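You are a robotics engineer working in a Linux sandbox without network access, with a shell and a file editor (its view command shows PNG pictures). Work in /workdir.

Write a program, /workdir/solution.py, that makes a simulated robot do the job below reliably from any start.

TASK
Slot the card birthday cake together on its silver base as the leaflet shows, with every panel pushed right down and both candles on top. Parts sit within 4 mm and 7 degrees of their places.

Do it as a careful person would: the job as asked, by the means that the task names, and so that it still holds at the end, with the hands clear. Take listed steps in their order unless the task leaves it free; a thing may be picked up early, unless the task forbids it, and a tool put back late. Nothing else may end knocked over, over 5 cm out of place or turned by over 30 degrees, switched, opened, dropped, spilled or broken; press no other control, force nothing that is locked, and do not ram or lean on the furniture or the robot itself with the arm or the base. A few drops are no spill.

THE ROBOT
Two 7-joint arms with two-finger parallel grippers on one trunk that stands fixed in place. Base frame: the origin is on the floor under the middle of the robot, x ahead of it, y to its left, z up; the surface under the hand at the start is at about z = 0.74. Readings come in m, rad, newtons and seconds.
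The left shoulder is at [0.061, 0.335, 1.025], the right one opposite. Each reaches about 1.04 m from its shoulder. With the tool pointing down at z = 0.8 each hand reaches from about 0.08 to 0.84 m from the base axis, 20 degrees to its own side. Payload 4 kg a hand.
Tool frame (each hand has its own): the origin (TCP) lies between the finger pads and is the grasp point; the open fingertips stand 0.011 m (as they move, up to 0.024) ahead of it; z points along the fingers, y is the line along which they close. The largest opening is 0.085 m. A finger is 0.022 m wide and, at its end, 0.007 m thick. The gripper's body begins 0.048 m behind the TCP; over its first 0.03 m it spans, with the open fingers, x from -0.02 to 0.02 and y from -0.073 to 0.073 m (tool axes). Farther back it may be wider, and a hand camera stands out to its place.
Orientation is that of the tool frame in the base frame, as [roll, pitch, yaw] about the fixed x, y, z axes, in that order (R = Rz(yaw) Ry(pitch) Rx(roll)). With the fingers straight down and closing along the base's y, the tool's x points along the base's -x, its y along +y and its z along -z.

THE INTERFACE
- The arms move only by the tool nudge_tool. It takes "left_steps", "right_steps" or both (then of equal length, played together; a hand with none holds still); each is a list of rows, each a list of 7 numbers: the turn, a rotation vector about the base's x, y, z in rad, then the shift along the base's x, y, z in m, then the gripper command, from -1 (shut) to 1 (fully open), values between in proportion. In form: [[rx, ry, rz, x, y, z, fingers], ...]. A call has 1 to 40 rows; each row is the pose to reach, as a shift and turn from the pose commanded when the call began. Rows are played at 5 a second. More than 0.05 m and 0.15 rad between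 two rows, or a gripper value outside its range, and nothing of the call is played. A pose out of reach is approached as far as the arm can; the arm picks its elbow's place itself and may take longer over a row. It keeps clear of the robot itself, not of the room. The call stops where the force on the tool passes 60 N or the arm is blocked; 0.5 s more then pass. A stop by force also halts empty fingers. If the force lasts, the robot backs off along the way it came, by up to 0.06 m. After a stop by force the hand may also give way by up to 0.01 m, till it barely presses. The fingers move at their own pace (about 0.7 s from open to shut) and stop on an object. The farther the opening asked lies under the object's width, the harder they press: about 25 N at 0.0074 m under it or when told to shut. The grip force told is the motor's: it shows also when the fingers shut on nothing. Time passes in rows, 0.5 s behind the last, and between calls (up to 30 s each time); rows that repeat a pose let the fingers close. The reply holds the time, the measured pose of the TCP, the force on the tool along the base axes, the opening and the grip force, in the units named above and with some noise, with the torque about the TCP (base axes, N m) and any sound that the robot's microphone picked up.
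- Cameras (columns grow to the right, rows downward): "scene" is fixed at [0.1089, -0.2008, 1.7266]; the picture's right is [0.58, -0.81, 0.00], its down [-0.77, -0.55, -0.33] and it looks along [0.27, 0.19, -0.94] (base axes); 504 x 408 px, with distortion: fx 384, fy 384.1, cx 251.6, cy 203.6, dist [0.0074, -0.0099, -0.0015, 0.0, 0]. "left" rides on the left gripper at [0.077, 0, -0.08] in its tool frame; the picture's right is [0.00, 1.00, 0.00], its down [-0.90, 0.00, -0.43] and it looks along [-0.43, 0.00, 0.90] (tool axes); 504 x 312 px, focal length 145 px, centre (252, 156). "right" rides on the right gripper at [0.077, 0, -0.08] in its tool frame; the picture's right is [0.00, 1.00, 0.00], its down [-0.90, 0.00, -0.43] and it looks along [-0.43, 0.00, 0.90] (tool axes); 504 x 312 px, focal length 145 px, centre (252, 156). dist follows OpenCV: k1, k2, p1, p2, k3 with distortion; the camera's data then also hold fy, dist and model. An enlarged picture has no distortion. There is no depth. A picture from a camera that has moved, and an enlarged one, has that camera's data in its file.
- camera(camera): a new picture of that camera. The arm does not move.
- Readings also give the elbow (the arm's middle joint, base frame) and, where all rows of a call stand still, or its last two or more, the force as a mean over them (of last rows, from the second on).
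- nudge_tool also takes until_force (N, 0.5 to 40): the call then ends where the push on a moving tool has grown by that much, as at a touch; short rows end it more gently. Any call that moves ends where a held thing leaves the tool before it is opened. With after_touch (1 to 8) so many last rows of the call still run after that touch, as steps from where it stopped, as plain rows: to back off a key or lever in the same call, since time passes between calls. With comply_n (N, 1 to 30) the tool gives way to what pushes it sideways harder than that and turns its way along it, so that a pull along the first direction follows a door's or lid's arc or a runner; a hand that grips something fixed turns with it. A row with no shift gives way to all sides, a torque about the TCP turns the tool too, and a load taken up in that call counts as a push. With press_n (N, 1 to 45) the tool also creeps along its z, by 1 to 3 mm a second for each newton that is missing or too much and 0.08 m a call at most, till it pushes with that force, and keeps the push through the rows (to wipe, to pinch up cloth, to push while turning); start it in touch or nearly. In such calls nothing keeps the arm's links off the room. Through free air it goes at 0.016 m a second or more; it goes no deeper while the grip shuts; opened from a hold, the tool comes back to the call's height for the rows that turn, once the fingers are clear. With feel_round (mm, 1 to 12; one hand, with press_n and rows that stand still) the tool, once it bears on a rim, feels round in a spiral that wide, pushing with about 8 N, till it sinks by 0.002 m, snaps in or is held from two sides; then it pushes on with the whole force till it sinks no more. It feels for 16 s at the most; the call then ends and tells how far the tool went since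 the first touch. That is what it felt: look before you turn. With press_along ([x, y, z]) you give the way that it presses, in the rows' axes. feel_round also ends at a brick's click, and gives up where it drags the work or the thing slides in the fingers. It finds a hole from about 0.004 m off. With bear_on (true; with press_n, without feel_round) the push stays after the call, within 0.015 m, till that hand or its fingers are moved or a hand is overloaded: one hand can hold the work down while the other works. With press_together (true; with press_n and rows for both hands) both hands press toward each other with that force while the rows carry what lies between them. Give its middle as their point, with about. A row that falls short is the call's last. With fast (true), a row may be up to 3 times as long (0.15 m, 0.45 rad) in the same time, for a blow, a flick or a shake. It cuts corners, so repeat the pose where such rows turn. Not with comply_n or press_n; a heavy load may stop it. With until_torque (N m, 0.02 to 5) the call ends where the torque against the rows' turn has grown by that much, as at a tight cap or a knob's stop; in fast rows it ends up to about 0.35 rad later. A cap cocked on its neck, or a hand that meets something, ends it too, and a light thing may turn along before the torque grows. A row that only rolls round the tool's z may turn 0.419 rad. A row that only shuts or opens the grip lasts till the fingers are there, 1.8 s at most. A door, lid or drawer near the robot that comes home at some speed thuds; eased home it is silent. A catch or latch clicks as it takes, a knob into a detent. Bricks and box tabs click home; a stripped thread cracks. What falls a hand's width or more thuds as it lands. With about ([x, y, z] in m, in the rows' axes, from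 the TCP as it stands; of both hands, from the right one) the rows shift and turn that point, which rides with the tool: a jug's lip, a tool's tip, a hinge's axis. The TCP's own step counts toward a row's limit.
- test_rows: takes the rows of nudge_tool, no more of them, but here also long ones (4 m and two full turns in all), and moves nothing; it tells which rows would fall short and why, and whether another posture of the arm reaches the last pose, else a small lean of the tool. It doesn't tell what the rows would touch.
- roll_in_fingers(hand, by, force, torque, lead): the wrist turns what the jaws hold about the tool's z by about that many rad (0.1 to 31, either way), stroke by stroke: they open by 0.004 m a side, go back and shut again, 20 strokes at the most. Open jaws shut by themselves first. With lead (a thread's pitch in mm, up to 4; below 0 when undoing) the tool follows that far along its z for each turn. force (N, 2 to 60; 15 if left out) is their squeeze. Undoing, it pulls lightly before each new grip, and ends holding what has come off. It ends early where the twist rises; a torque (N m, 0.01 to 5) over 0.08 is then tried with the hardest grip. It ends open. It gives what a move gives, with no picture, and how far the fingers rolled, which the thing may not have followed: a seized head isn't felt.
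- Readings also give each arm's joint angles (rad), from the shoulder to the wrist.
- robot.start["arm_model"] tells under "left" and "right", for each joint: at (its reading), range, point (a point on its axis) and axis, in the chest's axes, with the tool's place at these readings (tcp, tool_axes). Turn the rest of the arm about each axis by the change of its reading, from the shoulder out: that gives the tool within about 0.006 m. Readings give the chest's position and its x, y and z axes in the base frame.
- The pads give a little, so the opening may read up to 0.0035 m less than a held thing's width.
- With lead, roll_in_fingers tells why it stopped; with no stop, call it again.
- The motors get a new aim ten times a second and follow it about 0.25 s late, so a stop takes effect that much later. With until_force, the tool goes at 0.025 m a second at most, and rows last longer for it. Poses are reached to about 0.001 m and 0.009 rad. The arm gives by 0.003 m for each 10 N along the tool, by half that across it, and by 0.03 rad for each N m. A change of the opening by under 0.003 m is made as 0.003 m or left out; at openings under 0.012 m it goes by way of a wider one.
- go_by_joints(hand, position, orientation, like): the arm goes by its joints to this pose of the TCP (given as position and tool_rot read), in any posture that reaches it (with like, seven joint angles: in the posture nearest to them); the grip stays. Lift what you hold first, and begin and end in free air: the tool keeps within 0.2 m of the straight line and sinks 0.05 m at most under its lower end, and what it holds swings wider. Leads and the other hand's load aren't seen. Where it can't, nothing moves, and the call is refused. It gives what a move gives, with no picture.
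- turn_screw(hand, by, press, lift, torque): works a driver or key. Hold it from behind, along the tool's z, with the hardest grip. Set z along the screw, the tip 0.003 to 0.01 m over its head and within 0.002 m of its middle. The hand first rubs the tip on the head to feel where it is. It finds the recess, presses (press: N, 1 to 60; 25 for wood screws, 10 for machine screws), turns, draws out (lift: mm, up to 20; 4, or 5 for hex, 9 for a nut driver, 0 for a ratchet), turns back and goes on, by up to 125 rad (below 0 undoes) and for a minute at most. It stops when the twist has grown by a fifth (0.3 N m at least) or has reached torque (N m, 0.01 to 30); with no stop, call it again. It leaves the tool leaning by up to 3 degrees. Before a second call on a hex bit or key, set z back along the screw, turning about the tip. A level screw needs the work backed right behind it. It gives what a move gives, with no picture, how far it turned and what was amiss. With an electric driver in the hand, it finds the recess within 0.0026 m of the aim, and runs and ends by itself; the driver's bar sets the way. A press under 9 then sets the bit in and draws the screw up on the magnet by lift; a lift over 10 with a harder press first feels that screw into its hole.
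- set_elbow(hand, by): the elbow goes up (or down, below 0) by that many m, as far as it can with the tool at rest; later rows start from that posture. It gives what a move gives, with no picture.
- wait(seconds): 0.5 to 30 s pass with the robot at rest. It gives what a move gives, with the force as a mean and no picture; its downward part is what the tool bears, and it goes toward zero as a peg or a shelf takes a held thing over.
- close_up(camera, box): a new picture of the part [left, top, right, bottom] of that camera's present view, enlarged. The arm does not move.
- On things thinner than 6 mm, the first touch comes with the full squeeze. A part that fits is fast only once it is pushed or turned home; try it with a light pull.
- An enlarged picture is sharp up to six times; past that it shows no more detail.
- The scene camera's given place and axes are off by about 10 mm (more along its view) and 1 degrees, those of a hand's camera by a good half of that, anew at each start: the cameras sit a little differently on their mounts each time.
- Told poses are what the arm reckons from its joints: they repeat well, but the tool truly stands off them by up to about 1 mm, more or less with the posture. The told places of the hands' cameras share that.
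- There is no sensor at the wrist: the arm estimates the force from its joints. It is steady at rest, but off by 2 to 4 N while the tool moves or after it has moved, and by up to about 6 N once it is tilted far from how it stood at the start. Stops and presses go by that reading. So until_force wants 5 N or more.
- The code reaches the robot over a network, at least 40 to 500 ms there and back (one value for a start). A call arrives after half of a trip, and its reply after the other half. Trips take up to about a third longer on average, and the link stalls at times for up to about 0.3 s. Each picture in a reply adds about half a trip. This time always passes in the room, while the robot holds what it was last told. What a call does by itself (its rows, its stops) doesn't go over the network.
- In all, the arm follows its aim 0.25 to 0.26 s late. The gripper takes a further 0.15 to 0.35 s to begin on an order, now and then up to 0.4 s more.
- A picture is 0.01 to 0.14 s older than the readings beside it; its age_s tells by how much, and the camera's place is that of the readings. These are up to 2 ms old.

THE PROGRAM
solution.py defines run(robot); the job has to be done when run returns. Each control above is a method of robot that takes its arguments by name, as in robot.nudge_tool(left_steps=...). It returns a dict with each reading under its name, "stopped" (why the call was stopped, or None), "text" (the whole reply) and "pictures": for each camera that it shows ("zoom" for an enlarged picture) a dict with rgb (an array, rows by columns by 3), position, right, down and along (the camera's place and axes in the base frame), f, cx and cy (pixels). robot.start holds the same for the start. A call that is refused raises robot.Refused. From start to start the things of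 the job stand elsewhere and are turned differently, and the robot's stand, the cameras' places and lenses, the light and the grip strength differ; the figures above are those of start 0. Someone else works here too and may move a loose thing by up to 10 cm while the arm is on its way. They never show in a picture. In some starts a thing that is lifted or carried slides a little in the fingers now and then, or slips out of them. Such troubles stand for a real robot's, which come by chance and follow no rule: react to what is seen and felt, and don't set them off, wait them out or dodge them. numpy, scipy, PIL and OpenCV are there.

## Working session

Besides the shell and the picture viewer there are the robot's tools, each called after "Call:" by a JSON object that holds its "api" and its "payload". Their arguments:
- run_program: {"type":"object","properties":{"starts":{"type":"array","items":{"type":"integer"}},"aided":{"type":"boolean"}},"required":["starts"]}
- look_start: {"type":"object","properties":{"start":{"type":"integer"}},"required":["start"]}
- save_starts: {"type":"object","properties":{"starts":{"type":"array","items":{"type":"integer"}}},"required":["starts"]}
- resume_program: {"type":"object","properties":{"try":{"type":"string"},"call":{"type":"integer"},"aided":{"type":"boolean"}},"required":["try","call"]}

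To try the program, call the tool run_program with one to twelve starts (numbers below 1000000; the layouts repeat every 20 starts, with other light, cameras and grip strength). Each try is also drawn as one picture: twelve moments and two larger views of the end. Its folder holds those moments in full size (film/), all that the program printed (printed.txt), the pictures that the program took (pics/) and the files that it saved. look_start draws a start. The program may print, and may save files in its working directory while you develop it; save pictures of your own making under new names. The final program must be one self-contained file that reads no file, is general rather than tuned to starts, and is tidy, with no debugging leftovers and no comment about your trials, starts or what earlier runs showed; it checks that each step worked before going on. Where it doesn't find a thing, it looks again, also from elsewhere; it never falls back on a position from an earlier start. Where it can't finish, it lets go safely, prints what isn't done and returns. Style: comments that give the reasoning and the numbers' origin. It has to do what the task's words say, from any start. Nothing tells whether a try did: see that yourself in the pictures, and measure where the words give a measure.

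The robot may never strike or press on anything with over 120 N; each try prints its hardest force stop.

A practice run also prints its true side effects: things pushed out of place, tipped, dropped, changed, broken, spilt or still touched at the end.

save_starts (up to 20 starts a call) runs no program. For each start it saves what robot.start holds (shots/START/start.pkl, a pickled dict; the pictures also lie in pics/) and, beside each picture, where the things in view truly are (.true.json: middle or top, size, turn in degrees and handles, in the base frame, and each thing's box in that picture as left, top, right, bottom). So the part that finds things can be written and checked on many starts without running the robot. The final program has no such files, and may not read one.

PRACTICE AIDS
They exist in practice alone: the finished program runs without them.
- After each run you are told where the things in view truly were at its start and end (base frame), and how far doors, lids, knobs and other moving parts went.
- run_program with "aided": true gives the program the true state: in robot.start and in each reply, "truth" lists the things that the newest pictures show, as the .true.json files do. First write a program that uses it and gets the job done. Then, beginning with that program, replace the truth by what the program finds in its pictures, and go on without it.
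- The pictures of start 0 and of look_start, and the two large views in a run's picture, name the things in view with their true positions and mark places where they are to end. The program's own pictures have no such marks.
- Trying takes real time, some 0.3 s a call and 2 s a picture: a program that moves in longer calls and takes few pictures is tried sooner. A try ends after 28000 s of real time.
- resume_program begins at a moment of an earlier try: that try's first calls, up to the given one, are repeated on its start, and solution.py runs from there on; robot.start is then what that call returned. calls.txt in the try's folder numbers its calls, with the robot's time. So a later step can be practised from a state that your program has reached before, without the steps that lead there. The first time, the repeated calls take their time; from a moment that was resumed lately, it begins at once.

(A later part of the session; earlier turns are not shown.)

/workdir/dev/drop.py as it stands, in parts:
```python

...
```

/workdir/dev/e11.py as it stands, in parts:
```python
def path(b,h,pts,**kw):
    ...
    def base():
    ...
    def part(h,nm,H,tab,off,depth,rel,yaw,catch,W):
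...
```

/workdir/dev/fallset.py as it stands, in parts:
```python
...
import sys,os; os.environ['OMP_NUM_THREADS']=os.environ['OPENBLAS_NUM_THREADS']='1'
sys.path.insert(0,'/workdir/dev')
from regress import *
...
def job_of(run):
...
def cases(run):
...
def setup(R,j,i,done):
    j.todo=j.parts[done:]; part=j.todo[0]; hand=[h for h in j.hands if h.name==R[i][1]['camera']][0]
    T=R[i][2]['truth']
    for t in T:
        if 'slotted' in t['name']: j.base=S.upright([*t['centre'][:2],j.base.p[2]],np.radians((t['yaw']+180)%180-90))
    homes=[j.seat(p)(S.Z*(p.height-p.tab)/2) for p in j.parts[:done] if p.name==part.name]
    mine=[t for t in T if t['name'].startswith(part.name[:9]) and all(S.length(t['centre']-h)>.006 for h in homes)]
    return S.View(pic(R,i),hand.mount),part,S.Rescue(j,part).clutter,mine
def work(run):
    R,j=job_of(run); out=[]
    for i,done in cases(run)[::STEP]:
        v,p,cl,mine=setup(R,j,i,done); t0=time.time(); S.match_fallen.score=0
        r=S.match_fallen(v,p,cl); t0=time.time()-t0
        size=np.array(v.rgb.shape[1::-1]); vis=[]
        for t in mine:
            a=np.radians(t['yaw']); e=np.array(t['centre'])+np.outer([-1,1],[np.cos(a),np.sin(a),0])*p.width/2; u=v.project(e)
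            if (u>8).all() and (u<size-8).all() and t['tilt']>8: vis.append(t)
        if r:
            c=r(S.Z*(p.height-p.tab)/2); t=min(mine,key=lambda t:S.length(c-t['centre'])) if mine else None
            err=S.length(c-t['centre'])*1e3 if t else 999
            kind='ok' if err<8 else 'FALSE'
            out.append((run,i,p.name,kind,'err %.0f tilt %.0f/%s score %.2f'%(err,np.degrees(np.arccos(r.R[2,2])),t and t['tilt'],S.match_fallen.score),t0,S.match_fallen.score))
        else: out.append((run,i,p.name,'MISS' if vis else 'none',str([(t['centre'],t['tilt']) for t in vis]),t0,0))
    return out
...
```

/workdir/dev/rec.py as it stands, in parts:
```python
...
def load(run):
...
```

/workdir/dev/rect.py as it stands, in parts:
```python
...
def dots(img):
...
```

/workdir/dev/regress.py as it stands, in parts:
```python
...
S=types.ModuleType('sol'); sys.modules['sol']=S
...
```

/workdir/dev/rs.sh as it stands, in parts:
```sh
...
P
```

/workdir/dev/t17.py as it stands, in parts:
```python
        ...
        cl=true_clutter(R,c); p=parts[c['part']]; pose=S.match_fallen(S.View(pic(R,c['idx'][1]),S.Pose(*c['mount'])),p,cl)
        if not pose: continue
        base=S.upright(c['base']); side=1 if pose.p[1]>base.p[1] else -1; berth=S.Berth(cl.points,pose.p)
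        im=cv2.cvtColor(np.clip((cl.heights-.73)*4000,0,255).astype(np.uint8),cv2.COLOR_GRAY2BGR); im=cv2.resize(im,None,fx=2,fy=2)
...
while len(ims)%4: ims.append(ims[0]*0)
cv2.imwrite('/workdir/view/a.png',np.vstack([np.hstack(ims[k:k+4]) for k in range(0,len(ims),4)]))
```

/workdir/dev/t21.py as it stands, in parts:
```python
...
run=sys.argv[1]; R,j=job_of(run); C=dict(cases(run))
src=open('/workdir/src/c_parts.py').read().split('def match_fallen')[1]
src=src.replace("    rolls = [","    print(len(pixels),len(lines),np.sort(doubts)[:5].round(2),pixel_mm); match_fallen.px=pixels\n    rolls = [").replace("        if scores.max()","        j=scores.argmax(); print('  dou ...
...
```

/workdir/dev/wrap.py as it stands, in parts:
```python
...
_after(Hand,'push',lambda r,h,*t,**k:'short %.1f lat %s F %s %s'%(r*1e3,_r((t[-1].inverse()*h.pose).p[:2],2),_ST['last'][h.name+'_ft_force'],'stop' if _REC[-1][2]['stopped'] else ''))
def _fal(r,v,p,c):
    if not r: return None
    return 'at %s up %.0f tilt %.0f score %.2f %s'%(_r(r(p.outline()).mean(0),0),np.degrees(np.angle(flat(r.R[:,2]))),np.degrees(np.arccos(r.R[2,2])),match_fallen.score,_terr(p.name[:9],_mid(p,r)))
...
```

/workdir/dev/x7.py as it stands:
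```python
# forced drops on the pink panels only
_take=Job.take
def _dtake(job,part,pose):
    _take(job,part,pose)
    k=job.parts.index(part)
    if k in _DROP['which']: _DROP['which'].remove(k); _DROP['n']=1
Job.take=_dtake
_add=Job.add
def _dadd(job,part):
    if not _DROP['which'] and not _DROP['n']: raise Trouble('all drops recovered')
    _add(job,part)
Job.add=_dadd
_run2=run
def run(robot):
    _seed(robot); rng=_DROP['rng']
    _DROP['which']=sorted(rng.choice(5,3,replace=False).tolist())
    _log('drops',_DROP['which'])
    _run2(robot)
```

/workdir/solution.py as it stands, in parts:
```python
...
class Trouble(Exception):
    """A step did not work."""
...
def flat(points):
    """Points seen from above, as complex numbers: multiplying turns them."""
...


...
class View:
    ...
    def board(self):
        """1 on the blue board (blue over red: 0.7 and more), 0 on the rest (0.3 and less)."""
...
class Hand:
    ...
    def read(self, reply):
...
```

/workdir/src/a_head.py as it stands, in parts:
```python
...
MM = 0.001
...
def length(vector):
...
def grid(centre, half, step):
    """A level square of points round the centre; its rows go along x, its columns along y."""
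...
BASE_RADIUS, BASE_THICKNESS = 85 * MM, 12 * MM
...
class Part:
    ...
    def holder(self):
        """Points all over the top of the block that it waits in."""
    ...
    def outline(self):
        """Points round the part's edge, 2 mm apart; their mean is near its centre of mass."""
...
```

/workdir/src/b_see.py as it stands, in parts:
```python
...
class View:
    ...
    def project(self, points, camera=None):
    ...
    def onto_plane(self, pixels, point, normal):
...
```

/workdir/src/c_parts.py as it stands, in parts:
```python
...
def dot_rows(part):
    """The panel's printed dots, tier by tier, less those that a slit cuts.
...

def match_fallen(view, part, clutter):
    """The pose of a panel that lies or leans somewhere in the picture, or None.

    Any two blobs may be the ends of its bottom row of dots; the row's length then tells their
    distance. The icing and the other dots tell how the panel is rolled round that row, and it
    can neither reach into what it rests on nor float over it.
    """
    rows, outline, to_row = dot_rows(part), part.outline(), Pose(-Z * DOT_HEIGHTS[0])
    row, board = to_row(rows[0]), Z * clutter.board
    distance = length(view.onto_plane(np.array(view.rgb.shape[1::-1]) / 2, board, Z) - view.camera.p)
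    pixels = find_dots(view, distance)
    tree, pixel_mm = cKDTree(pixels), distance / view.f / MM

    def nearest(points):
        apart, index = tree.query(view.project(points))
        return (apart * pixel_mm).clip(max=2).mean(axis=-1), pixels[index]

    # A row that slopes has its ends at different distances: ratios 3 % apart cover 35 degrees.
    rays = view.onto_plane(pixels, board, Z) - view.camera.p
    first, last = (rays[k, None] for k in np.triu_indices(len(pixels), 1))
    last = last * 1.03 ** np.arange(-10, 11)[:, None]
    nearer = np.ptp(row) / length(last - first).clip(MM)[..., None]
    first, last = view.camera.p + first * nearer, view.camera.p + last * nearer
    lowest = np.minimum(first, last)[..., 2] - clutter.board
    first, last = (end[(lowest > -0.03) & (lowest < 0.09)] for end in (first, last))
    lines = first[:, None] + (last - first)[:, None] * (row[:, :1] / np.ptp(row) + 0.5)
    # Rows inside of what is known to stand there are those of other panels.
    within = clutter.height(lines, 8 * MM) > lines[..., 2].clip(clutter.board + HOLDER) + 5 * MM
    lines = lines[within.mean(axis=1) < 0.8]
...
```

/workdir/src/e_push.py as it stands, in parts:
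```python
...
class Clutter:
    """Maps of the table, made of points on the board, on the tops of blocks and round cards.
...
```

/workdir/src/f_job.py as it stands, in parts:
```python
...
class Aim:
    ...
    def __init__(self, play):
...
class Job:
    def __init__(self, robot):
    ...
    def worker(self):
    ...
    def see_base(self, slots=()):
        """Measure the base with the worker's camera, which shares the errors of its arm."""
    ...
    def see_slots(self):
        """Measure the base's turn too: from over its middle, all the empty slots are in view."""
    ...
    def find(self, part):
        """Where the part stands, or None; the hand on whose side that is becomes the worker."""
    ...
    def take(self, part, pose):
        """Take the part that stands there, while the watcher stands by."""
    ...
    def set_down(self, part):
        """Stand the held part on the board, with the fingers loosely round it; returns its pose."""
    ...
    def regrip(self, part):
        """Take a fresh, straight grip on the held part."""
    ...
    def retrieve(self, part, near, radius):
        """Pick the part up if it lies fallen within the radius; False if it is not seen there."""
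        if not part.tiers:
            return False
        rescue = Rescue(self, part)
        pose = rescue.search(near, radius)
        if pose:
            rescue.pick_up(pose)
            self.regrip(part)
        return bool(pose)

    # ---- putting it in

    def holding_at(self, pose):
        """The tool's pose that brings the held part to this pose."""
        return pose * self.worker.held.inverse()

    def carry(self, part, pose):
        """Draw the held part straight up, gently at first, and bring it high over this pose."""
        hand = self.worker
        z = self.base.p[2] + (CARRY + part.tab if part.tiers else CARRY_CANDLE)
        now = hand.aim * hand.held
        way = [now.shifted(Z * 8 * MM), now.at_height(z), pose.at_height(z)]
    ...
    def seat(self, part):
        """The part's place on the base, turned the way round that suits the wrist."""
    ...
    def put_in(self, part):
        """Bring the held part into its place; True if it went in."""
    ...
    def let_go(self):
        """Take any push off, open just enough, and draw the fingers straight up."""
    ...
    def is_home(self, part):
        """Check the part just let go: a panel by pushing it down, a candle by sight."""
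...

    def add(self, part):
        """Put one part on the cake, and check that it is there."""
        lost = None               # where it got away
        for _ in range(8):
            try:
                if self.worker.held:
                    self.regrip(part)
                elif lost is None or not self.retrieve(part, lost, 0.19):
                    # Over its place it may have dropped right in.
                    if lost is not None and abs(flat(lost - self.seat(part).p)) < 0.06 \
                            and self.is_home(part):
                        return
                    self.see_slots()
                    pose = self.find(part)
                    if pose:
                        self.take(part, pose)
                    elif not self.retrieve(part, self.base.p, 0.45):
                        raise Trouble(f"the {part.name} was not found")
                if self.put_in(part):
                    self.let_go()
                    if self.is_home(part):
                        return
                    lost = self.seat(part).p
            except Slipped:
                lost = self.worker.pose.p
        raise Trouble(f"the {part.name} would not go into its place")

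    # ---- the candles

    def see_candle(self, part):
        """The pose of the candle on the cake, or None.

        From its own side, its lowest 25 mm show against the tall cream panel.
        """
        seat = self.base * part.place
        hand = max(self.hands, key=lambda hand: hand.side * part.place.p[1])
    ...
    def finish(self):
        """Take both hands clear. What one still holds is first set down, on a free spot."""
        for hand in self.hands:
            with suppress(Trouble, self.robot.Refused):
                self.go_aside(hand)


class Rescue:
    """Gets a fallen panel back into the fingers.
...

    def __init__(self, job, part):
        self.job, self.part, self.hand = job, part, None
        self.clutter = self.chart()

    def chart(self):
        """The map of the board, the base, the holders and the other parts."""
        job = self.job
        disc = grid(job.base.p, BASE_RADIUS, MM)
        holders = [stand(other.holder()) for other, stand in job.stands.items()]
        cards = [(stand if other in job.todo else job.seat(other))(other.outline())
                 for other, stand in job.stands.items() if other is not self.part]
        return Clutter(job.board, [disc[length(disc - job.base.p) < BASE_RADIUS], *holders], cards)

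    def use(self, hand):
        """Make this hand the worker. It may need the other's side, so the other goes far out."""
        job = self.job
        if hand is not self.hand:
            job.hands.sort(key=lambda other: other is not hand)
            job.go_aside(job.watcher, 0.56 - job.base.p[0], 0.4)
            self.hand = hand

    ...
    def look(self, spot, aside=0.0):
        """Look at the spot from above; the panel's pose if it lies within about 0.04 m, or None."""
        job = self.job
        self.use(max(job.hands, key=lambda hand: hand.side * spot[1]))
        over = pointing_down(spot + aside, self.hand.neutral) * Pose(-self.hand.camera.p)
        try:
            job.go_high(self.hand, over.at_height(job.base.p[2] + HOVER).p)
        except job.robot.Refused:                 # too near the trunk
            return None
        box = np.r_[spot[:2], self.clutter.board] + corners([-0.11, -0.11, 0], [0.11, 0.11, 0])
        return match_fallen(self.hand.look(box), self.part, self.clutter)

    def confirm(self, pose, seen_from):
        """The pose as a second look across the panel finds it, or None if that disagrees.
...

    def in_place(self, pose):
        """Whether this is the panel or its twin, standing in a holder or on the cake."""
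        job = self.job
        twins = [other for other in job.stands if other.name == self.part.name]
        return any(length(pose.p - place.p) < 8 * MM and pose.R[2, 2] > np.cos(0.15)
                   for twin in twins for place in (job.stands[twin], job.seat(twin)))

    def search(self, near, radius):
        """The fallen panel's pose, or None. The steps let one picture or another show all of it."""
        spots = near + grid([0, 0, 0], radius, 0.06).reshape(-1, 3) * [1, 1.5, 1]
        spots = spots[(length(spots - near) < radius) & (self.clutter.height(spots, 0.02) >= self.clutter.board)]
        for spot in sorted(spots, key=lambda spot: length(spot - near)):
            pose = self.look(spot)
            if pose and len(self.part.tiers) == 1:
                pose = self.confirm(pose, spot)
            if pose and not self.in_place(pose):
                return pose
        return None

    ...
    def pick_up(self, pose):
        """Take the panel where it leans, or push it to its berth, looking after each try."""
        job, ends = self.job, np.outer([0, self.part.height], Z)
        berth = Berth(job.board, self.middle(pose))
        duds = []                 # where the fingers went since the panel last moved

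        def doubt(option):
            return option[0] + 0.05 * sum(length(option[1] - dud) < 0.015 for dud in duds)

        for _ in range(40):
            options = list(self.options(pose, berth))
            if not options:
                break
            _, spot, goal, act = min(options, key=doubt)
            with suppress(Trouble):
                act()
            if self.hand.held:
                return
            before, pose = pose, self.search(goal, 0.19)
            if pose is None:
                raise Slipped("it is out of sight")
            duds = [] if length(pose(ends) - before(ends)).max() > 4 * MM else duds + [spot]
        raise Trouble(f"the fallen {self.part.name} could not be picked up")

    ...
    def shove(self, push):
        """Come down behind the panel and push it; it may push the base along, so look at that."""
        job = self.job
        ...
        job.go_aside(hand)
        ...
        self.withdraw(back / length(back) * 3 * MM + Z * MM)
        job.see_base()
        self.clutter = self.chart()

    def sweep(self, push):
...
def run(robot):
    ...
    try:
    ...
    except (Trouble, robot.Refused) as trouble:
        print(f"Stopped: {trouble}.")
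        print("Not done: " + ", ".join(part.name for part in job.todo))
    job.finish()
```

```bash
cd /workdir && python - <<'P'
def sub(path, old, new):
    s=open(path).read(); assert s.count(old)==1,(path,old,s.count(old)); open(path,'w').write(s.replace(old,new))
f='src/f_job.py'
s=open(f).read()
i=s.index('    def add(self, part):'); j=s.index('    # ---- the candles')
s=s[:i]+'''    def add(self, part):
        """Put one part on the cake, and check that it is there."""
        lost = None               # where it got away
        for _ in range(8):
            try:
                if self.worker.held:
                    self.regrip(part)
                elif lost is None:
                    self.fetch(part)
                elif not self.retrieve(part, lost, 0.19):
                    # Over its place it may have dropped right in.
                    if abs(flat(lost - self.seat(part).p)) < 0.06 and self.is_home(part):
                        return
                    self.fetch(part)
                if self.put_in(part):
                    self.let_go()
                    if self.is_home(part):
                        return
                    lost = self.seat(part).p
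            except Slipped:
                lost = self.worker.pose.p
        raise Trouble(f"the {part.name} would not go into its place")

'''+s[j:]
open(f,'w').write(s)
sub(f,'''        return bool(pose)

    # ---- putting it in
''','''        return bool(pose)

    def fetch(self, part):
        """Take the part from where it stands, or else from wherever it lies."""
        self.see_slots()
        pose = self.find(part)
        if pose:
            self.take(part, pose)
        elif not self.retrieve(part, self.base.p, 0.45):
            raise Trouble(f"the {part.name} was not found")

    # ---- putting it in
''')
sub(f,'''        """Take both hands clear. What one still holds is first set down, on a free spot."""
        for hand in self.hands:
''','''        """Take both hands clear. What one still holds is first set down on the board."""
        if self.base is None:                     # they have not come down yet
            return
        if self.worker.held:
            with suppress(Trouble, self.robot.Refused):
                self.set_down(self.todo[0])
                self.let_go()
        for hand in self.hands:
''')
sub(f,'''        print(f"Stopped: {trouble}.")
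        print("Not done: " + ", ".join(part.name for part in job.todo))
''','''        print(f"The cake is not finished: {trouble}.")
        if job.todo:
            print("Not put in: " + ", ".join(part.name for part in job.todo))
''')
sub(f,'''        job.see_base()
        self.clutter = self.chart()
''','''        job.see_base()
''')
sub(f,'''            if self.hand.held:
                return
            before, pose''','''            if self.hand.held:
                return
            self.clutter = self.chart()
            before, pose''')
P
cat src/*.py dev/wrap.py dev/drop.py dev/x7.py > solution.py; python -c "import ast;ast.parse(open('solution.py').read())"
```

```text
(no output)
```

Call:
{"api": "run_program", "payload": {"starts": [4,14,5,8,13,16], "aided": true}}

```text
start 4: the program ran to its end; ended at 964 s after 460 calls; force stops 0; side effects: none; picture: runs/045_start4/film.png
truly, at the start (base frame, m): low pink card panel middle [0.278, 0.355, 0.771], turned -90.0 degrees; medium pink card panel middle [0.447, 0.355, 0.785], turned -90.0 degrees; tall pink card panel middle [0.503, 0.355, 0.798], turned -90.0 degrees; medium pink card panel middle [0.391, 0.355, 0.785], turned -90.0 degrees; low pink card panel middle [0.334, 0.355, 0.771], turned -90.0 degrees; low cream card panel middle [0.334, -0.225, 0.767], turned -90.0 degrees; medium cream card panel middle [0.39, -0.225, 0.781], turned -90.0 degrees; tall cream card panel middle [0.502, -0.225, 0.794], turned -90.0 degrees; medium cream card panel middle [0.446, -0.225, 0.781], turned -90.0 degrees; low cream card panel middle [0.278, -0.225, 0.767], turned -90.0 degrees; card candle middle [0.275, 0.105, 0.777], turned -90.0 degrees; card candle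 middle [0.275, 0.025, 0.777], turned -90.0 degrees; birthday cake leaflet middle [0.684, 0.133, 0.873], turned -90.0 degrees; slotted silver base middle [0.415, 0.065, 0.756], turned -90.0 degrees; blue project board middle [0.39, 0.065, 0.751], turned -90.0 degrees
truly, at the end (base frame, m): low pink card panel middle [0.356, 0.065, 0.774], turned -90.0 degrees; medium pink card panel middle [0.444, 0.065, 0.788], turned -91.0 degrees; tall pink card panel middle [0.414, 0.065, 0.801], turned -90.0 degrees; medium pink card panel middle [0.384, 0.066, 0.788], turned -90.0 degrees; low pink card panel middle [0.472, 0.065, 0.774], turned 90.0 degrees; low cream card panel middle [0.334, -0.225, 0.767], turned -90.0 degrees; medium cream card panel middle [0.39, -0.225, 0.781], turned -90.0 degrees; tall cream card panel middle [0.502, -0.225, 0.794], turned -90.0 degrees; medium cream card panel middle [0.446, -0.225, 0.781], turned -90.0 degrees; low cream card panel middle [0.278, -0.225, 0.767], turned -90.0 degrees; card candle middle [0.275, 0.105, 0.777], turned -90.0 degrees; card candle middle [0.275, 0.025, 0.777], turned -90.0 degrees; birthday cake leaflet middle [0.684, 0.133, 0.873], turned -90.0 degrees; slotted silver base middle [0.414, 0.065, 0.756], turned -90.0 degrees; blue project board middle [0.39, 0.065, 0.751], turned -90.0 degrees
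The cake is not finished: all drops recovered.
Not put in: tall cream panel, medium cream panel, medium cream panel, low cream panel, low cream panel, candle, candle

start 14: the program ran to its end; ended at 1110 s after 530 calls; force stops 0; side effects: none; picture: runs/045_start14/film.png
truly, at the start (base frame, m): low pink card panel middle [0.278, 0.305, 0.771], turned -90.0 degrees; medium pink card panel middle [0.447, 0.305, 0.785], turned -90.0 degrees; tall pink card panel middle [0.503, 0.305, 0.798], turned -90.0 degrees; medium pink card panel middle [0.391, 0.305, 0.785], turned -90.0 degrees; low pink card panel middle [0.334, 0.305, 0.771], turned -90.0 degrees; low cream card panel middle [0.334, -0.275, 0.767], turned -90.0 degrees; medium cream card panel middle [0.39, -0.275, 0.781], turned -90.0 degrees; tall cream card panel middle [0.502, -0.275, 0.794], turned -90.0 degrees; medium cream card panel middle [0.446, -0.275, 0.781], turned -90.0 degrees; low cream card panel middle [0.278, -0.275, 0.767], turned -90.0 degrees; card candle middle [0.275, 0.055, 0.777], turned -90.0 degrees; card candle middle [0.275, -0.025, 0.777], turned -90.0 degrees; birthday cake leaflet middle [0.705, 0.074, 0.873], turned -83.0 degrees; slotted silver base middle [0.415, 0.015, 0.756], turned -90.0 degrees; blue project board middle [0.39, 0.015, 0.751], turned -90.0 degrees
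truly, at the end (base frame, m): low pink card panel middle [0.278, 0.305, 0.771], turned -90.0 degrees; medium pink card panel middle [0.446, 0.037, 0.788], turned -90.0 degrees; tall pink card panel middle [0.416, 0.038, 0.801], turned -91.0 degrees; medium pink card panel middle [0.386, 0.038, 0.788], turned -91.0 degrees; low pink card panel middle [0.474, 0.037, 0.774], turned 90.0 degrees; low cream card panel middle [0.334, -0.275, 0.767], turned -90.0 degrees; medium cream card panel middle [0.39, -0.275, 0.781], turned -90.0 degrees; tall cream card panel middle [0.502, -0.275, 0.794], turned -90.0 degrees; medium cream card panel middle [0.446, -0.275, 0.781], turned -90.0 degrees; low cream card panel middle [0.278, -0.275, 0.767], turned -90.0 degrees; card candle middle [0.275, 0.055, 0.777], turned -90.0 degrees; card candle middle [0.275, -0.025, 0.777], turned -90.0 degrees; blue project board middle [0.39, 0.015, 0.751], turned -90.0 degrees; slotted silver base middle [0.416, 0.038, 0.756], turned -90.0 degrees; birthday cake leaflet middle [0.705, 0.074, 0.873], turned -83.0 degrees
The cake is not finished: all drops recovered.
Not put in: low pink panel, tall cream panel, medium cream panel, medium cream panel, low cream panel, low cream panel, candle, candle

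start 5: the program ran to its end; ended at 1060 s after 471 calls; force stops 0; side effects: none; picture: runs/045_start5/film.png
truly, at the start (base frame, m): low pink card panel middle [0.278, 0.255, 0.771], turned -90.0 degrees; medium pink card panel middle [0.447, 0.255, 0.785], turned -90.0 degrees; tall pink card panel middle [0.503, 0.255, 0.798], turned -90.0 degrees; medium pink card panel middle [0.391, 0.255, 0.785], turned -90.0 degrees; low pink card panel middle [0.334, 0.255, 0.771], turned -90.0 degrees; low cream card panel middle [0.334, -0.325, 0.767], turned -90.0 degrees; medium cream card panel middle [0.39, -0.325, 0.781], turned -90.0 degrees; tall cream card panel middle [0.502, -0.325, 0.794], turned -90.0 degrees; medium cream card panel middle [0.446, -0.325, 0.781], turned -90.0 degrees; low cream card panel middle [0.278, -0.325, 0.767], turned -90.0 degrees; card candle middle [0.275, 0.005, 0.777], turned -90.0 degrees; card candle middle [0.275, -0.075, 0.777], turned -90.0 degrees; birthday cake leaflet middle [0.688, 0.094, 0.873], turned -94.0 degrees; slotted silver base middle [0.415, -0.035, 0.756], turned -90.0 degrees; blue project board middle [0.39, -0.035, 0.751], turned -90.0 degrees
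truly, at the end (base frame, m): low pink card panel middle [0.278, 0.255, 0.771], turned -90.0 degrees; medium pink card panel middle [0.438, -0.021, 0.788], turned 96.0 degrees; tall pink card panel middle [0.408, -0.024, 0.801], turned -84.0 degrees; medium pink card panel middle [0.379, -0.028, 0.788], turned -84.0 degrees; low pink card panel middle [0.466, -0.018, 0.774], turned -84.0 degrees; low cream card panel middle [0.334, -0.325, 0.767], turned -90.0 degrees; medium cream card panel middle [0.39, -0.325, 0.781], turned -90.0 degrees; tall cream card panel middle [0.502, -0.325, 0.794], turned -90.0 degrees; medium cream card panel middle [0.446, -0.325, 0.781], turned -90.0 degrees; low cream card panel middle [0.278, -0.325, 0.767], turned -90.0 degrees; card candle middle [0.275, 0.005, 0.777], turned -90.0 degrees; card candle middle [0.275, -0.075, 0.777], turned -90.0 degrees; birthday cake leaflet middle [0.688, 0.094, 0.873], turned -94.0 degrees; slotted silver base middle [0.408, -0.024, 0.756], turned -84.0 degrees; blue project board middle [0.39, -0.035, 0.751], turned -90.0 degrees
The cake is not finished: all drops recovered.
Not put in: low pink panel, tall cream panel, medium cream panel, medium cream panel, low cream panel, low cream panel, candle, candle

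start 8: the program ran to its end; ended at 795 s after 331 calls; force stops 0; side effects: none; picture: runs/045_start8/film.png
truly, at the start (base frame, m): low pink card panel middle [0.428, 0.305, 0.771], turned -90.0 degrees; medium pink card panel middle [0.597, 0.305, 0.785], turned -90.0 degrees; tall pink card panel middle [0.653, 0.305, 0.798], turned -90.0 degrees; medium pink card panel middle [0.541, 0.305, 0.785], turned -90.0 degrees; low pink card panel middle [0.484, 0.305, 0.771], turned -90.0 degrees; low cream card panel middle [0.484, -0.275, 0.767], turned -90.0 degrees; medium cream card panel middle [0.54, -0.275, 0.781], turned -90.0 degrees; tall cream card panel middle [0.652, -0.275, 0.794], turned -90.0 degrees; medium cream card panel middle [0.596, -0.275, 0.781], turned -90.0 degrees; low cream card panel middle [0.428, -0.275, 0.767], turned -90.0 degrees; card candle middle [0.425, 0.055, 0.777], turned -90.0 degrees; card candle middle [0.425, -0.025, 0.777], turned -90.0 degrees; slotted silver base middle [0.565, 0.015, 0.756], turned -90.0 degrees; blue project board middle [0.54, 0.015, 0.751], turned -90.0 degrees; birthday cake leaflet middle [0.817, 0.012, 0.873], turned -90.0 degrees
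truly, at the end (base frame, m): low pink card panel middle [0.428, 0.305, 0.771], turned -90.0 degrees; medium pink card panel middle [0.596, 0.014, 0.788], turned -90.0 degrees; tall pink card panel middle [0.566, 0.013, 0.801], turned -90.0 degrees; medium pink card panel middle [0.536, 0.014, 0.788], turned 90.0 degrees; low pink card panel middle [0.484, 0.305, 0.771], turned -90.0 degrees; low cream card panel middle [0.484, -0.275, 0.767], turned -90.0 degrees; medium cream card panel middle [0.54, -0.275, 0.781], turned -90.0 degrees; tall cream card panel middle [0.652, -0.275, 0.794], turned -90.0 degrees; medium cream card panel middle [0.596, -0.275, 0.781], turned -90.0 degrees; low cream card panel middle [0.428, -0.275, 0.767], turned -90.0 degrees; card candle middle [0.425, 0.055, 0.777], turned -90.0 degrees; card candle middle [0.425, -0.025, 0.777], turned -90.0 degrees; slotted silver base middle [0.566, 0.013, 0.756], turned -90.0 degrees; blue project board middle [0.54, 0.015, 0.751], turned -90.0 degrees; birthday cake leaflet middle [0.817, 0.012, 0.873], turned -90.0 degrees
The cake is not finished: all drops recovered.
Not put in: low pink panel, low pink panel, tall cream panel, medium cream panel, medium cream panel, low cream panel, low cream panel, candle, candle

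start 13: the program ran to its end; ended at 721 s after 439 calls; force stops 0; side effects: none; picture: runs/045_start13/film.png
truly, at the start (base frame, m): low pink card panel middle [0.378, 0.355, 0.771], turned -90.0 degrees; medium pink card panel middle [0.547, 0.355, 0.785], turned -90.0 degrees; tall pink card panel middle [0.603, 0.355, 0.798], turned -90.0 degrees; medium pink card panel middle [0.491, 0.355, 0.785], turned -90.0 degrees; low pink card panel middle [0.434, 0.355, 0.771], turned -90.0 degrees; low cream card panel middle [0.434, -0.225, 0.767], turned -90.0 degrees; medium cream card panel middle [0.49, -0.225, 0.781], turned -90.0 degrees; tall cream card panel middle [0.602, -0.225, 0.794], turned -90.0 degrees; medium cream card panel middle [0.546, -0.225, 0.781], turned -90.0 degrees; low cream card panel middle [0.378, -0.225, 0.767], turned -90.0 degrees; card candle middle [0.375, 0.105, 0.777], turned -90.0 degrees; card candle middle [0.375, 0.025, 0.777], turned -90.0 degrees; slotted silver base middle [0.515, 0.065, 0.756], turned -90.0 degrees; blue project board middle [0.49, 0.065, 0.751], turned -90.0 degrees; birthday cake leaflet middle [0.806, 0.064, 0.873], turned -90.0 degrees
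truly, at the end (base frame, m): low pink card panel middle [0.573, 0.065, 0.774], turned -90.0 degrees; medium pink card panel middle [0.545, 0.065, 0.788], turned 90.0 degrees; tall pink card panel middle [0.515, 0.065, 0.801], turned 90.0 degrees; medium pink card panel middle [0.485, 0.065, 0.788], turned -90.0 degrees; low pink card panel middle [0.408, 0.346, 0.758], turned -90.0 degrees; low cream card panel middle [0.434, -0.225, 0.767], turned -90.0 degrees; medium cream card panel middle [0.49, -0.225, 0.781], turned -90.0 degrees; tall cream card panel middle [0.602, -0.225, 0.794], turned -90.0 degrees; medium cream card panel middle [0.546, -0.225, 0.781], turned -90.0 degrees; low cream card panel middle [0.378, -0.225, 0.767], turned -90.0 degrees; card candle middle [0.375, 0.105, 0.777], turned -90.0 degrees; card candle middle [0.375, 0.025, 0.777], turned -90.0 degrees; slotted silver base middle [0.515, 0.065, 0.756], turned -90.0 degrees; blue project board middle [0.49, 0.065, 0.751], turned -90.0 degrees
The cake is not finished: all drops recovered.
Not put in: low pink panel, tall cream panel, medium cream panel, medium cream panel, low cream panel, low cream panel, candle, candle

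start 16: the program ran to its end; ended at 822 s after 335 calls; force stops 0; side effects: none; picture: runs/045_start16/film.png
truly, at the start (base frame, m): low pink card panel middle [0.328, 0.255, 0.771], turned -90.0 degrees; medium pink card panel middle [0.497, 0.255, 0.785], turned -90.0 degrees; tall pink card panel middle [0.553, 0.255, 0.798], turned -90.0 degrees; medium pink card panel middle [0.441, 0.255, 0.785], turned -90.0 degrees; low pink card panel middle [0.384, 0.255, 0.771], turned -90.0 degrees; low cream card panel middle [0.384, -0.325, 0.767], turned -90.0 degrees; medium cream card panel middle [0.44, -0.325, 0.781], turned -90.0 degrees; tall cream card panel middle [0.552, -0.325, 0.794], turned -90.0 degrees; medium cream card panel middle [0.496, -0.325, 0.781], turned -90.0 degrees; low cream card panel middle [0.328, -0.325, 0.767], turned -90.0 degrees; card candle middle [0.325, 0.005, 0.777], turned -90.0 degrees; card candle middle [0.325, -0.075, 0.777], turned -90.0 degrees; birthday cake leaflet middle [0.724, 0.073, 0.873], turned -91.0 degrees; slotted silver base middle [0.465, -0.035, 0.756], turned -90.0 degrees; blue project board middle [0.44, -0.035, 0.751], turned -90.0 degrees
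truly, at the end (base frame, m): low pink card panel middle [0.409, -0.021, 0.774], turned -91.0 degrees; medium pink card panel middle [0.497, -0.021, 0.788], turned -91.0 degrees; tall pink card panel middle [0.467, -0.021, 0.801], turned -91.0 degrees; medium pink card panel middle [0.437, -0.02, 0.788], turned 89.0 degrees; low pink card panel middle [0.525, -0.021, 0.774], turned -91.0 degrees; low cream card panel middle [0.384, -0.325, 0.767], turned -90.0 degrees; medium cream card panel middle [0.44, -0.325, 0.781], turned -90.0 degrees; tall cream card panel middle [0.552, -0.325, 0.794], turned -90.0 degrees; medium cream card panel middle [0.496, -0.325, 0.781], turned -90.0 degrees; low cream card panel middle [0.328, -0.325, 0.767], turned -90.0 degrees; card candle middle [0.325, 0.005, 0.777], turned -90.0 degrees; card candle middle [0.325, -0.075, 0.777], turned -90.0 degrees; birthday cake leaflet middle [0.724, 0.073, 0.873], turned -91.0 degrees; blue project board middle [0.44, -0.035, 0.751], turned -90.0 degrees; slotted silver base middle [0.467, -0.021, 0.756], turned -91.0 degrees
The cake is not finished: all drops recovered.
Not put in: tall cream panel, medium cream panel, medium cream panel, low cream panel, low cream panel, candle, candle
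```

```bash
cd /workdir && dev/rs.sh 045_start13 | cut -c1-190 | tail -32; for r in 4 14 5 8 16; do echo "== $r"; dev/rs.sh 045_start$r | grep -oE "FORCED|shove|scoop \w+|pinch \w+|TROUBLE.*|TEXT|REFUSED|[0-9]+ none" | tr '\n' ' ' | sed 's/shove /s/g; s/FORCED/\n  DROP/g'; echo; done
```

```text
#323 fallen at [542,27,817] up -75 tilt 109 0.49 e350 ttilt 108
#326 fallen at [541,117,812] up -105 tilt 108 0.47 e269 ttilt 108
#328 fallen at [516,59,806] up 1 tilt 64 0.59 e309 ttilt 108
#330 fallen at [488,15,816] up 115 tilt 108 0.76 e347 ttilt 108
#332 fallen at [491,112,820] up -134 tilt 102 0.60 e256 ttilt 108
#334 fallen at [525,88,816] up 96 tilt 77 0.53 e291 ttilt 108
(3 none) #344 fallen at [546,66,802] up 106 tilt 79 0.54 e317 ttilt 108
#346 fallen at [490,8,806] up 71 tilt 103 0.63 e353 ttilt 108
#348 fallen at [489,60,806] up -178 tilt 42 0.64 e301 ttilt 108
(2 none) #357 fallen at [517,66,813] up -1 tilt 144 0.59 e305 ttilt 108
#360 fallen at [483,54,786] up -6 tilt 157 0.76 e302 ttilt 108
#362 fallen at [546,93,798] up 108 tilt 90 0.39 e292 ttilt 108
#364 fallen at [488,35,812] up -126 tilt 71 0.70 e325 ttilt 108
#366 fallen at [546,32,801] up -76 tilt 80 0.60 e344 ttilt 108
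(1 none) #372 fallen at [482,128,811] up 117 tilt 108 0.63 e238 ttilt 108
#374 fallen at [486,33,811] up -128 tilt 78 0.50 e326 ttilt 108
#376 fallen at [542,18,826] up 122 tilt 115 0.63 e363 ttilt 108
#378 fallen at [547,69,806] up -4 tilt 27 0.52 e313 ttilt 108
#380 fallen at [484,8,805] up 115 tilt 102 0.41 e351 ttilt 108
#382 fallen at [546,33,799] up -75 tilt 84 0.51 e343 ttilt 108
(1 none) #388 fallen at [407,346,760] up -180 tilt 112 0.54 e2 ttilt 108
#390 fallen at [378,347,776] up -1 tilt 152 0.75 e7 ttilt 3
#392 fallen at [382,346,776] up 179 tilt 142 0.55 e7 ttilt 3
#395 fallen at [489,-17,835] up -110 tilt 119 0.74 e379 ttilt 108
#397 fallen at [510,34,792] up -6 tilt 152 0.71 e330 ttilt 108
#399 fallen at [512,91,819] up 89 tilt 65 0.70 e283 ttilt 108
#402 fallen at [514,126,808] up 71 tilt 103 0.68 e251 ttilt 108
#404 fallen at [513,121,797] up 60 tilt 87 0.53 e252 ttilt 108
#406 fallen at [488,60,806] up 146 tilt 41 0.51 e302 ttilt 108
#406 retrieve low pink False
(1 none) #420 standing from guess [-25.8,1.1,0] yaw -90 e2 ttilt 3
#436 add low pink
== 4

  DROP ssssssssscoop True 
  DROP sssssscoop True 
  DROP ssssssscoop True 
== 14

  DROP ssssssssssscoop True 
  DROP pinch True TROUBLE #219 it slipped out of the fingers s1 none ssscoop True 
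  DROP 1 none ss1 none sssscoop True TEXT TROUBLE #428 it slipped out of the fingers ssssscoop True 
== 5

  DROP sssssssss2 none sscoop True 
  DROP sssssssssscoop True 
  DROP 9 none 8 none 1 none 
== 8

  DROP pinch True 
  DROP sss1 none sssscoop True 
  DROP ss2 none sssssscoop True 
== 16

  DROP ssssssssscoop True 
  DROP pinch True 
  DROP 1 none 3 none pinch True 
```

```bash
cd /workdir && dev/rs.sh 045_start13 | cut -c1-150 | awk '/FORCED/{n++} n==3' | head -22; grep -n "TEXT\|slipped" runs/045_start14/log.txt | cut -c1-250; grep -B7 -A3 "slipped out" runs/045_start14/log.txt | cut -c1-170; grep -A22 "FORCED" runs/045_start5/log.txt | tail -1;  dev/rs.sh 045_start5 | tail -7 | cut -c1-150
```

```text
FORCED DROP #160 row 1 of 12 at [435,354,926]
#165 fallen at [408,356,800] up -121 tilt 87 0.59 e42 ttilt 109
#167 fallen at [405,355,798] up -124 tilt 91 0.57 e39 ttilt 0
#172 shove left [397,380,759] -> [405,371] False goal [407,353] [3.3] | (1 none) #176 fallen at [399,356,802] up -136 tilt 98 0.69 e38 ttilt 0
#178 fallen at [409,356,758] up 180 tilt 108 0.52 e1 ttilt 109
#180 fallen at [406,385,797] up -131 tilt 93 0.72 e50 ttilt 109
(1 none) #184 fallen at [408,356,758] up 180 tilt 110 0.52 e1 ttilt 109
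#186 fallen at [377,355,777] up 1 tilt 156 0.69 e7 ttilt 0
#188 fallen at [381,355,776] up 180 tilt 138 0.61 e7 ttilt 0
(1 none) #192 fallen at [409,356,760] up -180 tilt 106 0.76 e3 ttilt 109
#194 fallen at [381,355,776] up -180 tilt 138 0.61 e8 ttilt 0
#196 fallen at [407,383,799] up -129 tilt 94 0.73 e50 ttilt 109
#198 fallen at [409,355,758] up -180 tilt 110 0.64 e1 ttilt 109
#200 fallen at [381,355,776] up 180 tilt 138 0.63 e7 ttilt 0
#202 fallen at [408,355,760] up -180 tilt 110 0.42 e2 ttilt 109
#210 shove left [393,421,751] -> [408,363] True goal [426,307] [3.6!] [0.3] [0.3!] [0.3!] | (1 none) #214 fallen at [401,313,800] up 136 tilt 93 0.72 
#216 fallen at [406,366,805] up -133 tilt 99 0.66 e49 ttilt 3
#218 fallen at [405,315,798] up 131 tilt 91 0.66 e51 ttilt 3
#225 shove left [432,313,766] -> [420,307] False goal [402,314] [0] [0] [-0.3] | #227 fallen at [403,368,804] up -122 tilt 99 0.52 e47 ttilt 3
(1 none) #231 fallen at [405,376,799] up -123 tilt 89 0.51 e49 ttilt 3
#233 fallen at [395,342,804] up -134 tilt 102 0.65 e38 ttilt 3
#235 fallen at [405,370,801] up -131 tilt 96 0.74 e47 ttilt 3
31:  81.9 TEXT #42 heard: thud
159: 427.4 TEXT #197 heard: thud
172: 478.9 TROUBLE #219 it slipped out of the fingers
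344: 906.2 TEXT #428 heard: thud
345: 906.2 TROUBLE #428 it slipped out of the fingers
 443.8 #203 unwind left off [-0.1, 0.6, -0.6] q [-0.14, 0.127, -0.159, 1.672, 0.019, 1.344, -0.021] 
 452.8 #205 push short -0.1 lat [-0.33, 0.09] F [-0.4, 1.1, -0.4]  
 460.8 #208 pinch True left width 2.3 
 467.6 #211 match_held from guess [-1.2, -0.2, -9.1] tilt -1.2 err [-0.3, -0.4, 0.9] tyaw 0.0 ttilt 1 
 473.2 #214 push short 4.1 lat [-0.34, -0.15] F [-1.0, 0.2, 0.8] stop 
 476.2 #217 push short -0.4 lat [-0.03, 0.05] F [-1.4, 1.0, -0.2]  
 478.9 STOP #219 stopped in row 4 (left hand): the held thing left the tool; the commanded pose is now the measured one
 478.9 TROUBLE #219 it slipped out of the fingers
 482.9 #220 unwind right off [-0.1, 0.3, 0.3] q [0.147, 0.468, 0.365, 1.213, -0.162, 1.487, 0.195] 
 485.8 #222 unwind left off [-0.1, -0.4, 0.5] q [0.815, 0.049, 0.305, 1.995, -0.017, 1.1, -0.504] 
 485.8 #223 match_fallen at [396.0, 155.0, 759.0] up -89 tilt 82 score 0.88 err [-1.5, -1.4, 2.1] tyaw 1.0 ttilt 80 
--
 877.6 #419 unwind left off [0.3, -0.6, -0.3] q [0.141, -0.052, -0.948, 2.073, -0.049, 1.101, -1.072] 
 877.6 #420 match_fallen at [242.0, 186.0, 753.0] up -91 tilt 90 score 0.78 err [-1.4, -0.5, 1.9] tyaw 179.0 ttilt 90 
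 882.4 #421 unwind left off [0.1, 0.1, 0.3] q [-0.14, 0.122, -0.168, 1.676, 0.021, 1.344, -0.03] 
 891.1 #423 push short -0.2 lat [0.45, -0.36] F [-1.3, -0.3, -1.0]  
 904.1 #427 scoop True left width 2.3 
 906.2 STOP #428 stopped in row 8 (left hand): the held thing left the tool; the commanded pose is now the measured one
 906.2 TEXT #428 heard: thud
 906.2 TROUBLE #428 it slipped out of the fingers
 907.0 #429 unwind right off [-0.3, 0.5, -0.2] q [0.141, 0.469, 0.365, 1.213, -0.166, 1.489, 0.197] 
 911.7 #431 unwind left off [0.2, 0.1, 0.1] q [0.895, 0.066, 0.19, 1.976, -0.014, 1.1, -0.702] 
 911.7 #432 match_fallen at [360.0, 190.0, 753.0] up 16 tilt 84 score 0.71 err [-1.0, -0.5, 1.7] tyaw -74.0 ttilt 90 
 953.4 #417 match_fallen at [331.0, 254.0, 776.0] up 1 tilt 144 score 0.47 err [-3.0, -0.6, 6.1] tyaw -90.0 ttilt 3 
#419 fallen at [280,255,776] up -180 tilt 128 0.56 e7 ttilt 0
(8 none) #437 fallen at [373,-7,785] up 7 tilt 148 0.74 e265 ttilt 3
#440 fallen at [445,-78,802] up 78 tilt 109 0.51 e354 ttilt 3
#442 fallen at [372,27,791] up 82 tilt 80 0.38 e233 ttilt 3
(1 none) #445 retrieve low pink False
#452 standing from guess [1,-0.1,0] yaw -90.1 e1 ttilt 3
#468 add low pink
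```

```bash
cd /workdir && (time STEP=2 python dev/fallset.py 045 044) 2>&1 | cut -c1-260 > /tmp/before.txt; python - <<'P'
def sub(path, old, new):
    s=open(path).read(); assert s.count(old)==1,(path,old,s.count(old)); open(path,'w').write(s.replace(old,new))
f='src/f_job.py'; c='src/c_parts.py'
sub(c,'def match_fallen(view, part, clutter):','def match_fallen(view, part, clutter, known_rows):')
sub(c,'''    Any two blobs may be the ends of its bottom row of dots; the row's length then tells their
    distance. The icing and the other dots tell how the panel is rolled round that row, and it
    can neither reach into what it rests on nor float over it.
''','''    Any two blobs may be the ends of its bottom row of dots, unless they lie on one row of a
    standing panel; the row's length then tells their distance. The icing and the other dots tell
    how the panel is rolled round that row, and it can neither reach into what it rests on nor
    float over it.
''')
sub(c,'''    # A row that slopes has its ends at different distances: ratios 3 % apart cover 35 degrees.
    rays = view.onto_plane(pixels, board, Z) - view.camera.p
    first, last = (rays[k, None] for k in np.triu_indices(len(pixels), 1))
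''','''    pairs = ~np.tri(len(pixels), dtype=bool)
    for known in known_rows:
        seen = view.onto_plane(pixels, known[0], Z)
        on_row = length(seen[:, None] - np.linspace(known[0], known[-1], 40)).min(axis=1) < 6 * MM
        pairs &= ~np.outer(on_row, on_row)
    # A row that slopes has its ends at different distances: ratios 3 % apart cover 35 degrees.
    rays = view.onto_plane(pixels, board, Z) - view.camera.p
    first, last = (rays[k, None] for k in np.nonzero(pairs))
''')
s=open(f).read()
i=s.index('    def __init__(self, job, part):\n        self.job, self.part, self.hand'); j=s.index('    def use(self, hand):')
s=s[:i]+'''    def __init__(self, job, part):
        self.job, self.part, self.hand = job, part, None
        self.chart()

    def chart(self):
        """Map the board, the base, the holders and the parts that stand, and note their dots.

        If this panel stands in its holder or on the cake, it needs no rescue.
        """
        job = self.job
        places = job.stands | {part: job.seat(part) for part in job.parts if part not in job.todo}
        disc = grid(job.base.p, BASE_RADIUS, MM)
        blocks = [stand(part.holder()) for part, stand in job.stands.items()]
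        cards = [pose(part.outline()) for part, pose in places.items() if part is not self.part]
        self.clutter = Clutter(job.board, [disc[length(disc - job.base.p) < BASE_RADIUS], *blocks], cards)
        self.known_rows = [pose(row) for part, pose in [*places.items(), (self.part, job.seat(self.part))]
                           for row in dot_rows(part)]

'''+s[j:]
i=s.index('    def in_place(self, pose):'); j=s.index('    def search(self, near')
s=s[:i]+s[j:]
open(f,'w').write(s)
sub(f,'''            if pose and not self.in_place(pose):
''','''            if pose:
''')
sub(f,'self.part, self.clutter)\n\n    def confirm','self.part, self.clutter, self.known_rows)\n\n    def confirm')
sub(f,'''            self.clutter = self.chart()
            before''','''            self.chart()
            before''')
sub('dev/fallset.py',"S.Rescue(j,part).clutter,mine","S.Rescue(j,part),mine")
sub('dev/fallset.py',"r=S.match_fallen(v,p,cl);","r=S.match_fallen(v,p,cl.clutter,cl.known_rows);")
sub('dev/wrap.py',"def _fal(r,v,p,c):","def _fal(r,v,p,c,k):")
sub('dev/t17.py',",p,cl)\n        if not pose",",p,cl,[])\n        if not pose")
P
python --version; cat /tmp/before.txt; STEP=2 python dev/fallset.py 045 044 | cut -c1-260
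```

```text
Python 3.13.15
045_start13 {'ok': 10, 'none': 6, 'FALSE': 35, 'MISS': 3} max 0.4s
    MISS [(174, 'low pink'), (182, 'low pink'), (190, 'low pink')]
    FALSE [(165, 'low pink', np.float64(0.59)), (214, 'low pink', np.float64(0.72)), (218, 'low pink', np.float64(0.66)), (233, 'low pink', np.float64(0.65)), (237, 'low pink', np.float64(0.72)), (245, 'low pink', np.float64(0.59)), (249, 'low pink', np.float6
045_start14 {'ok': 23, 'MISS': 1, 'FALSE': 1} max 0.4s
    MISS [(369, 'low pink')]
    FALSE [(383, 'low pink', np.float64(0.66))]
045_start16 {'ok': 8, 'none': 2} max 0.2s
045_start4 {'ok': 18} max 0.4s
045_start5 {'ok': 12, 'none': 10, 'FALSE': 1} max 0.2s
    FALSE [(437, 'low pink', np.float64(0.74))]
045_start8 {'ok': 8, 'none': 2} max 0.3s
044_start10 {'ok': 21, 'FALSE': 6} max 0.4s
    FALSE [(185, 'low pink', np.float64(0.84)), (205, 'low pink', np.float64(0.68)), (219, 'low pink', np.float64(0.53)), (227, 'low pink', np.float64(0.81)), (231, 'low pink', np.float64(0.78)), (358, 'low pink', np.float64(0.55))]
044_start13 {'ok': 5, 'none': 9, 'FALSE': 3} max 0.4s
    FALSE [(209, 'low pink', np.float64(0.72)), (213, 'low pink', np.float64(0.45)), (221, 'low pink', np.float64(0.53))]
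044_start14 {'ok': 27, 'none': 1} max 0.5s
044_start17 {'ok': 15} max 0.3s
044_start4 {'ok': 13} max 0.5s
044_start7 {'ok': 9, 'none': 10} max 0.3s
ok scores [0.36 0.54 0.74 0.82 0.85 0.89 0.9 ]
FALSE scores [0.45 0.47 0.55 0.66 0.71 0.79 0.84]

real	0m55.741s
user	1m45.696s
sys	0m2.018s
045_start13 {'ok': 13, 'none': 20, 'FALSE': 20, 'MISS': 1} max 0.4s
    MISS [(402, 'low pink')]
    FALSE [(165, 'low pink', np.float64(0.59)), (214, 'low pink', np.float64(0.72)), (218, 'low pink', np.float64(0.66)), (233, 'low pink', np.float64(0.65)), (237, 'low pink', np.float64(0.72)), (245, 'low pink', np.float64(0.59)), (249, 'low pink', np.float6
045_start14 {'ok': 24, 'MISS': 1} max 0.4s
    MISS [(369, 'low pink')]
045_start16 {'ok': 8, 'none': 2} max 0.3s
045_start4 {'ok': 18} max 0.4s
045_start5 {'ok': 11, 'none': 12} max 0.3s
045_start8 {'ok': 8, 'none': 2} max 0.3s
044_start10 {'ok': 24, 'FALSE': 3} max 0.4s
    FALSE [(185, 'low pink', np.float64(0.74)), (205, 'low pink', np.float64(0.62)), (358, 'low pink', np.float64(0.44))]
044_start13 {'ok': 5, 'none': 12} max 0.3s
044_start14 {'ok': 27, 'none': 1} max 0.5s
044_start17 {'ok': 15} max 0.3s
044_start4 {'ok': 13} max 0.4s
044_start7 {'ok': 9, 'none': 10} max 0.4s
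ok scores [0.36 0.53 0.72 0.82 0.85 0.89 0.9 ]
FALSE scores [0.37 0.39 0.48 0.59 0.67 0.72 0.74]
```

```bash
cd /workdir && cat > dev/t26.py <<'P'
# draw fallen matches and known rows
import sys; sys.path.insert(0,'/workdir/dev')
from fallset import *
ims=[]
for a in sys.argv[1:]:
    run,idx=a.split(':'); R,j=job_of(run); C=dict(cases(run))
    for i in map(int,idx.split(',')):
        v,p,cl,mine=setup(R,j,i,C[i]); r=S.match_fallen(v,p,cl.clutter,cl.known_rows); im=bgr(R,i)
        for row in cl.known_rows: cv2.line(im,*[tuple(np.round(u).astype(int).tolist()) for u in v.project(row[[0,-1]])],(0,255,255),1)
        if r:
            for u in v.project(r(p.outline())): cv2.circle(im,tuple(np.round(u).astype(int).tolist()),1,(0,255,0),-1)
            for u in v.project(r(S.dot_rows(p)[0])): cv2.circle(im,tuple(np.round(u).astype(int).tolist()),4,(255,0,0),1)
        cv2.putText(im,str(i),(5,20),0,.6,(255,255,255),2); ims.append(cv2.resize(im,(504,int(im.shape[0]*504/im.shape[1]))))
h=max(m.shape[0] for m in ims); ims=[np.pad(m,((0,h-m.shape[0]),(0,0),(0,0))) for m in ims]
while len(ims)%3: ims.append(ims[0]*0)
cv2.imwrite('/workdir/view/a.png',np.vstack([np.hstack(ims[k:k+3]) for k in range(0,len(ims),3)]))
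P
python dev/t26.py 045_start13:165,214,218,245 044_start10:185,205; python -c "
import pickle
for x in pickle.load(open('/tmp/fallset.pkl','rb')):
    if x[3]=='FALSE': print(x[0][4:],x[1],x[4],end='; ')"
```

```text
start13 165 err 42 tilt 87/109 score 0.59; start13 214 err 51 tilt 93/3 score 0.72; start13 218 err 51 tilt 91/3 score 0.66; start13 233 err 38 tilt 102/3 score 0.65; start13 237 err 44 tilt 90/3 score 0.72; start13 245 err 8 tilt 142/3 score 0.59; start13 249 err 57 tilt 112/3 score 0.59; start13 253 err 46 tilt 100/3 score 0.68; start13 261 err 42 tilt 91/3 score 0.68; start13 265 err 48 tilt 97/3 score 0.62; start13 273 err 291 tilt 150/108 score 0.55; start13 289 err 360 tilt 113/108 score 0.45; start13 298 err 367 tilt 113/108 score 0.69; start13 320 err 302 tilt 43/108 score 0.60; start13 330 err 329 tilt 128/108 score 0.39; start13 334 err 274 tilt 115/108 score 0.37; start13 360 err 282 tilt 24/108 score 0.47; start13 374 err 291 tilt 154/108 score 0.53; start13 397 err 286 tilt 162/108 score 0.41; start13 406 err 312 tilt 126/108 score 0.49; start10 185 err 56 tilt 106/96 score 0.74; start10 205 err 150 tilt 117/100 score 0.62; start10 358 err 194 tilt 145/90 score 0.44; 
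```

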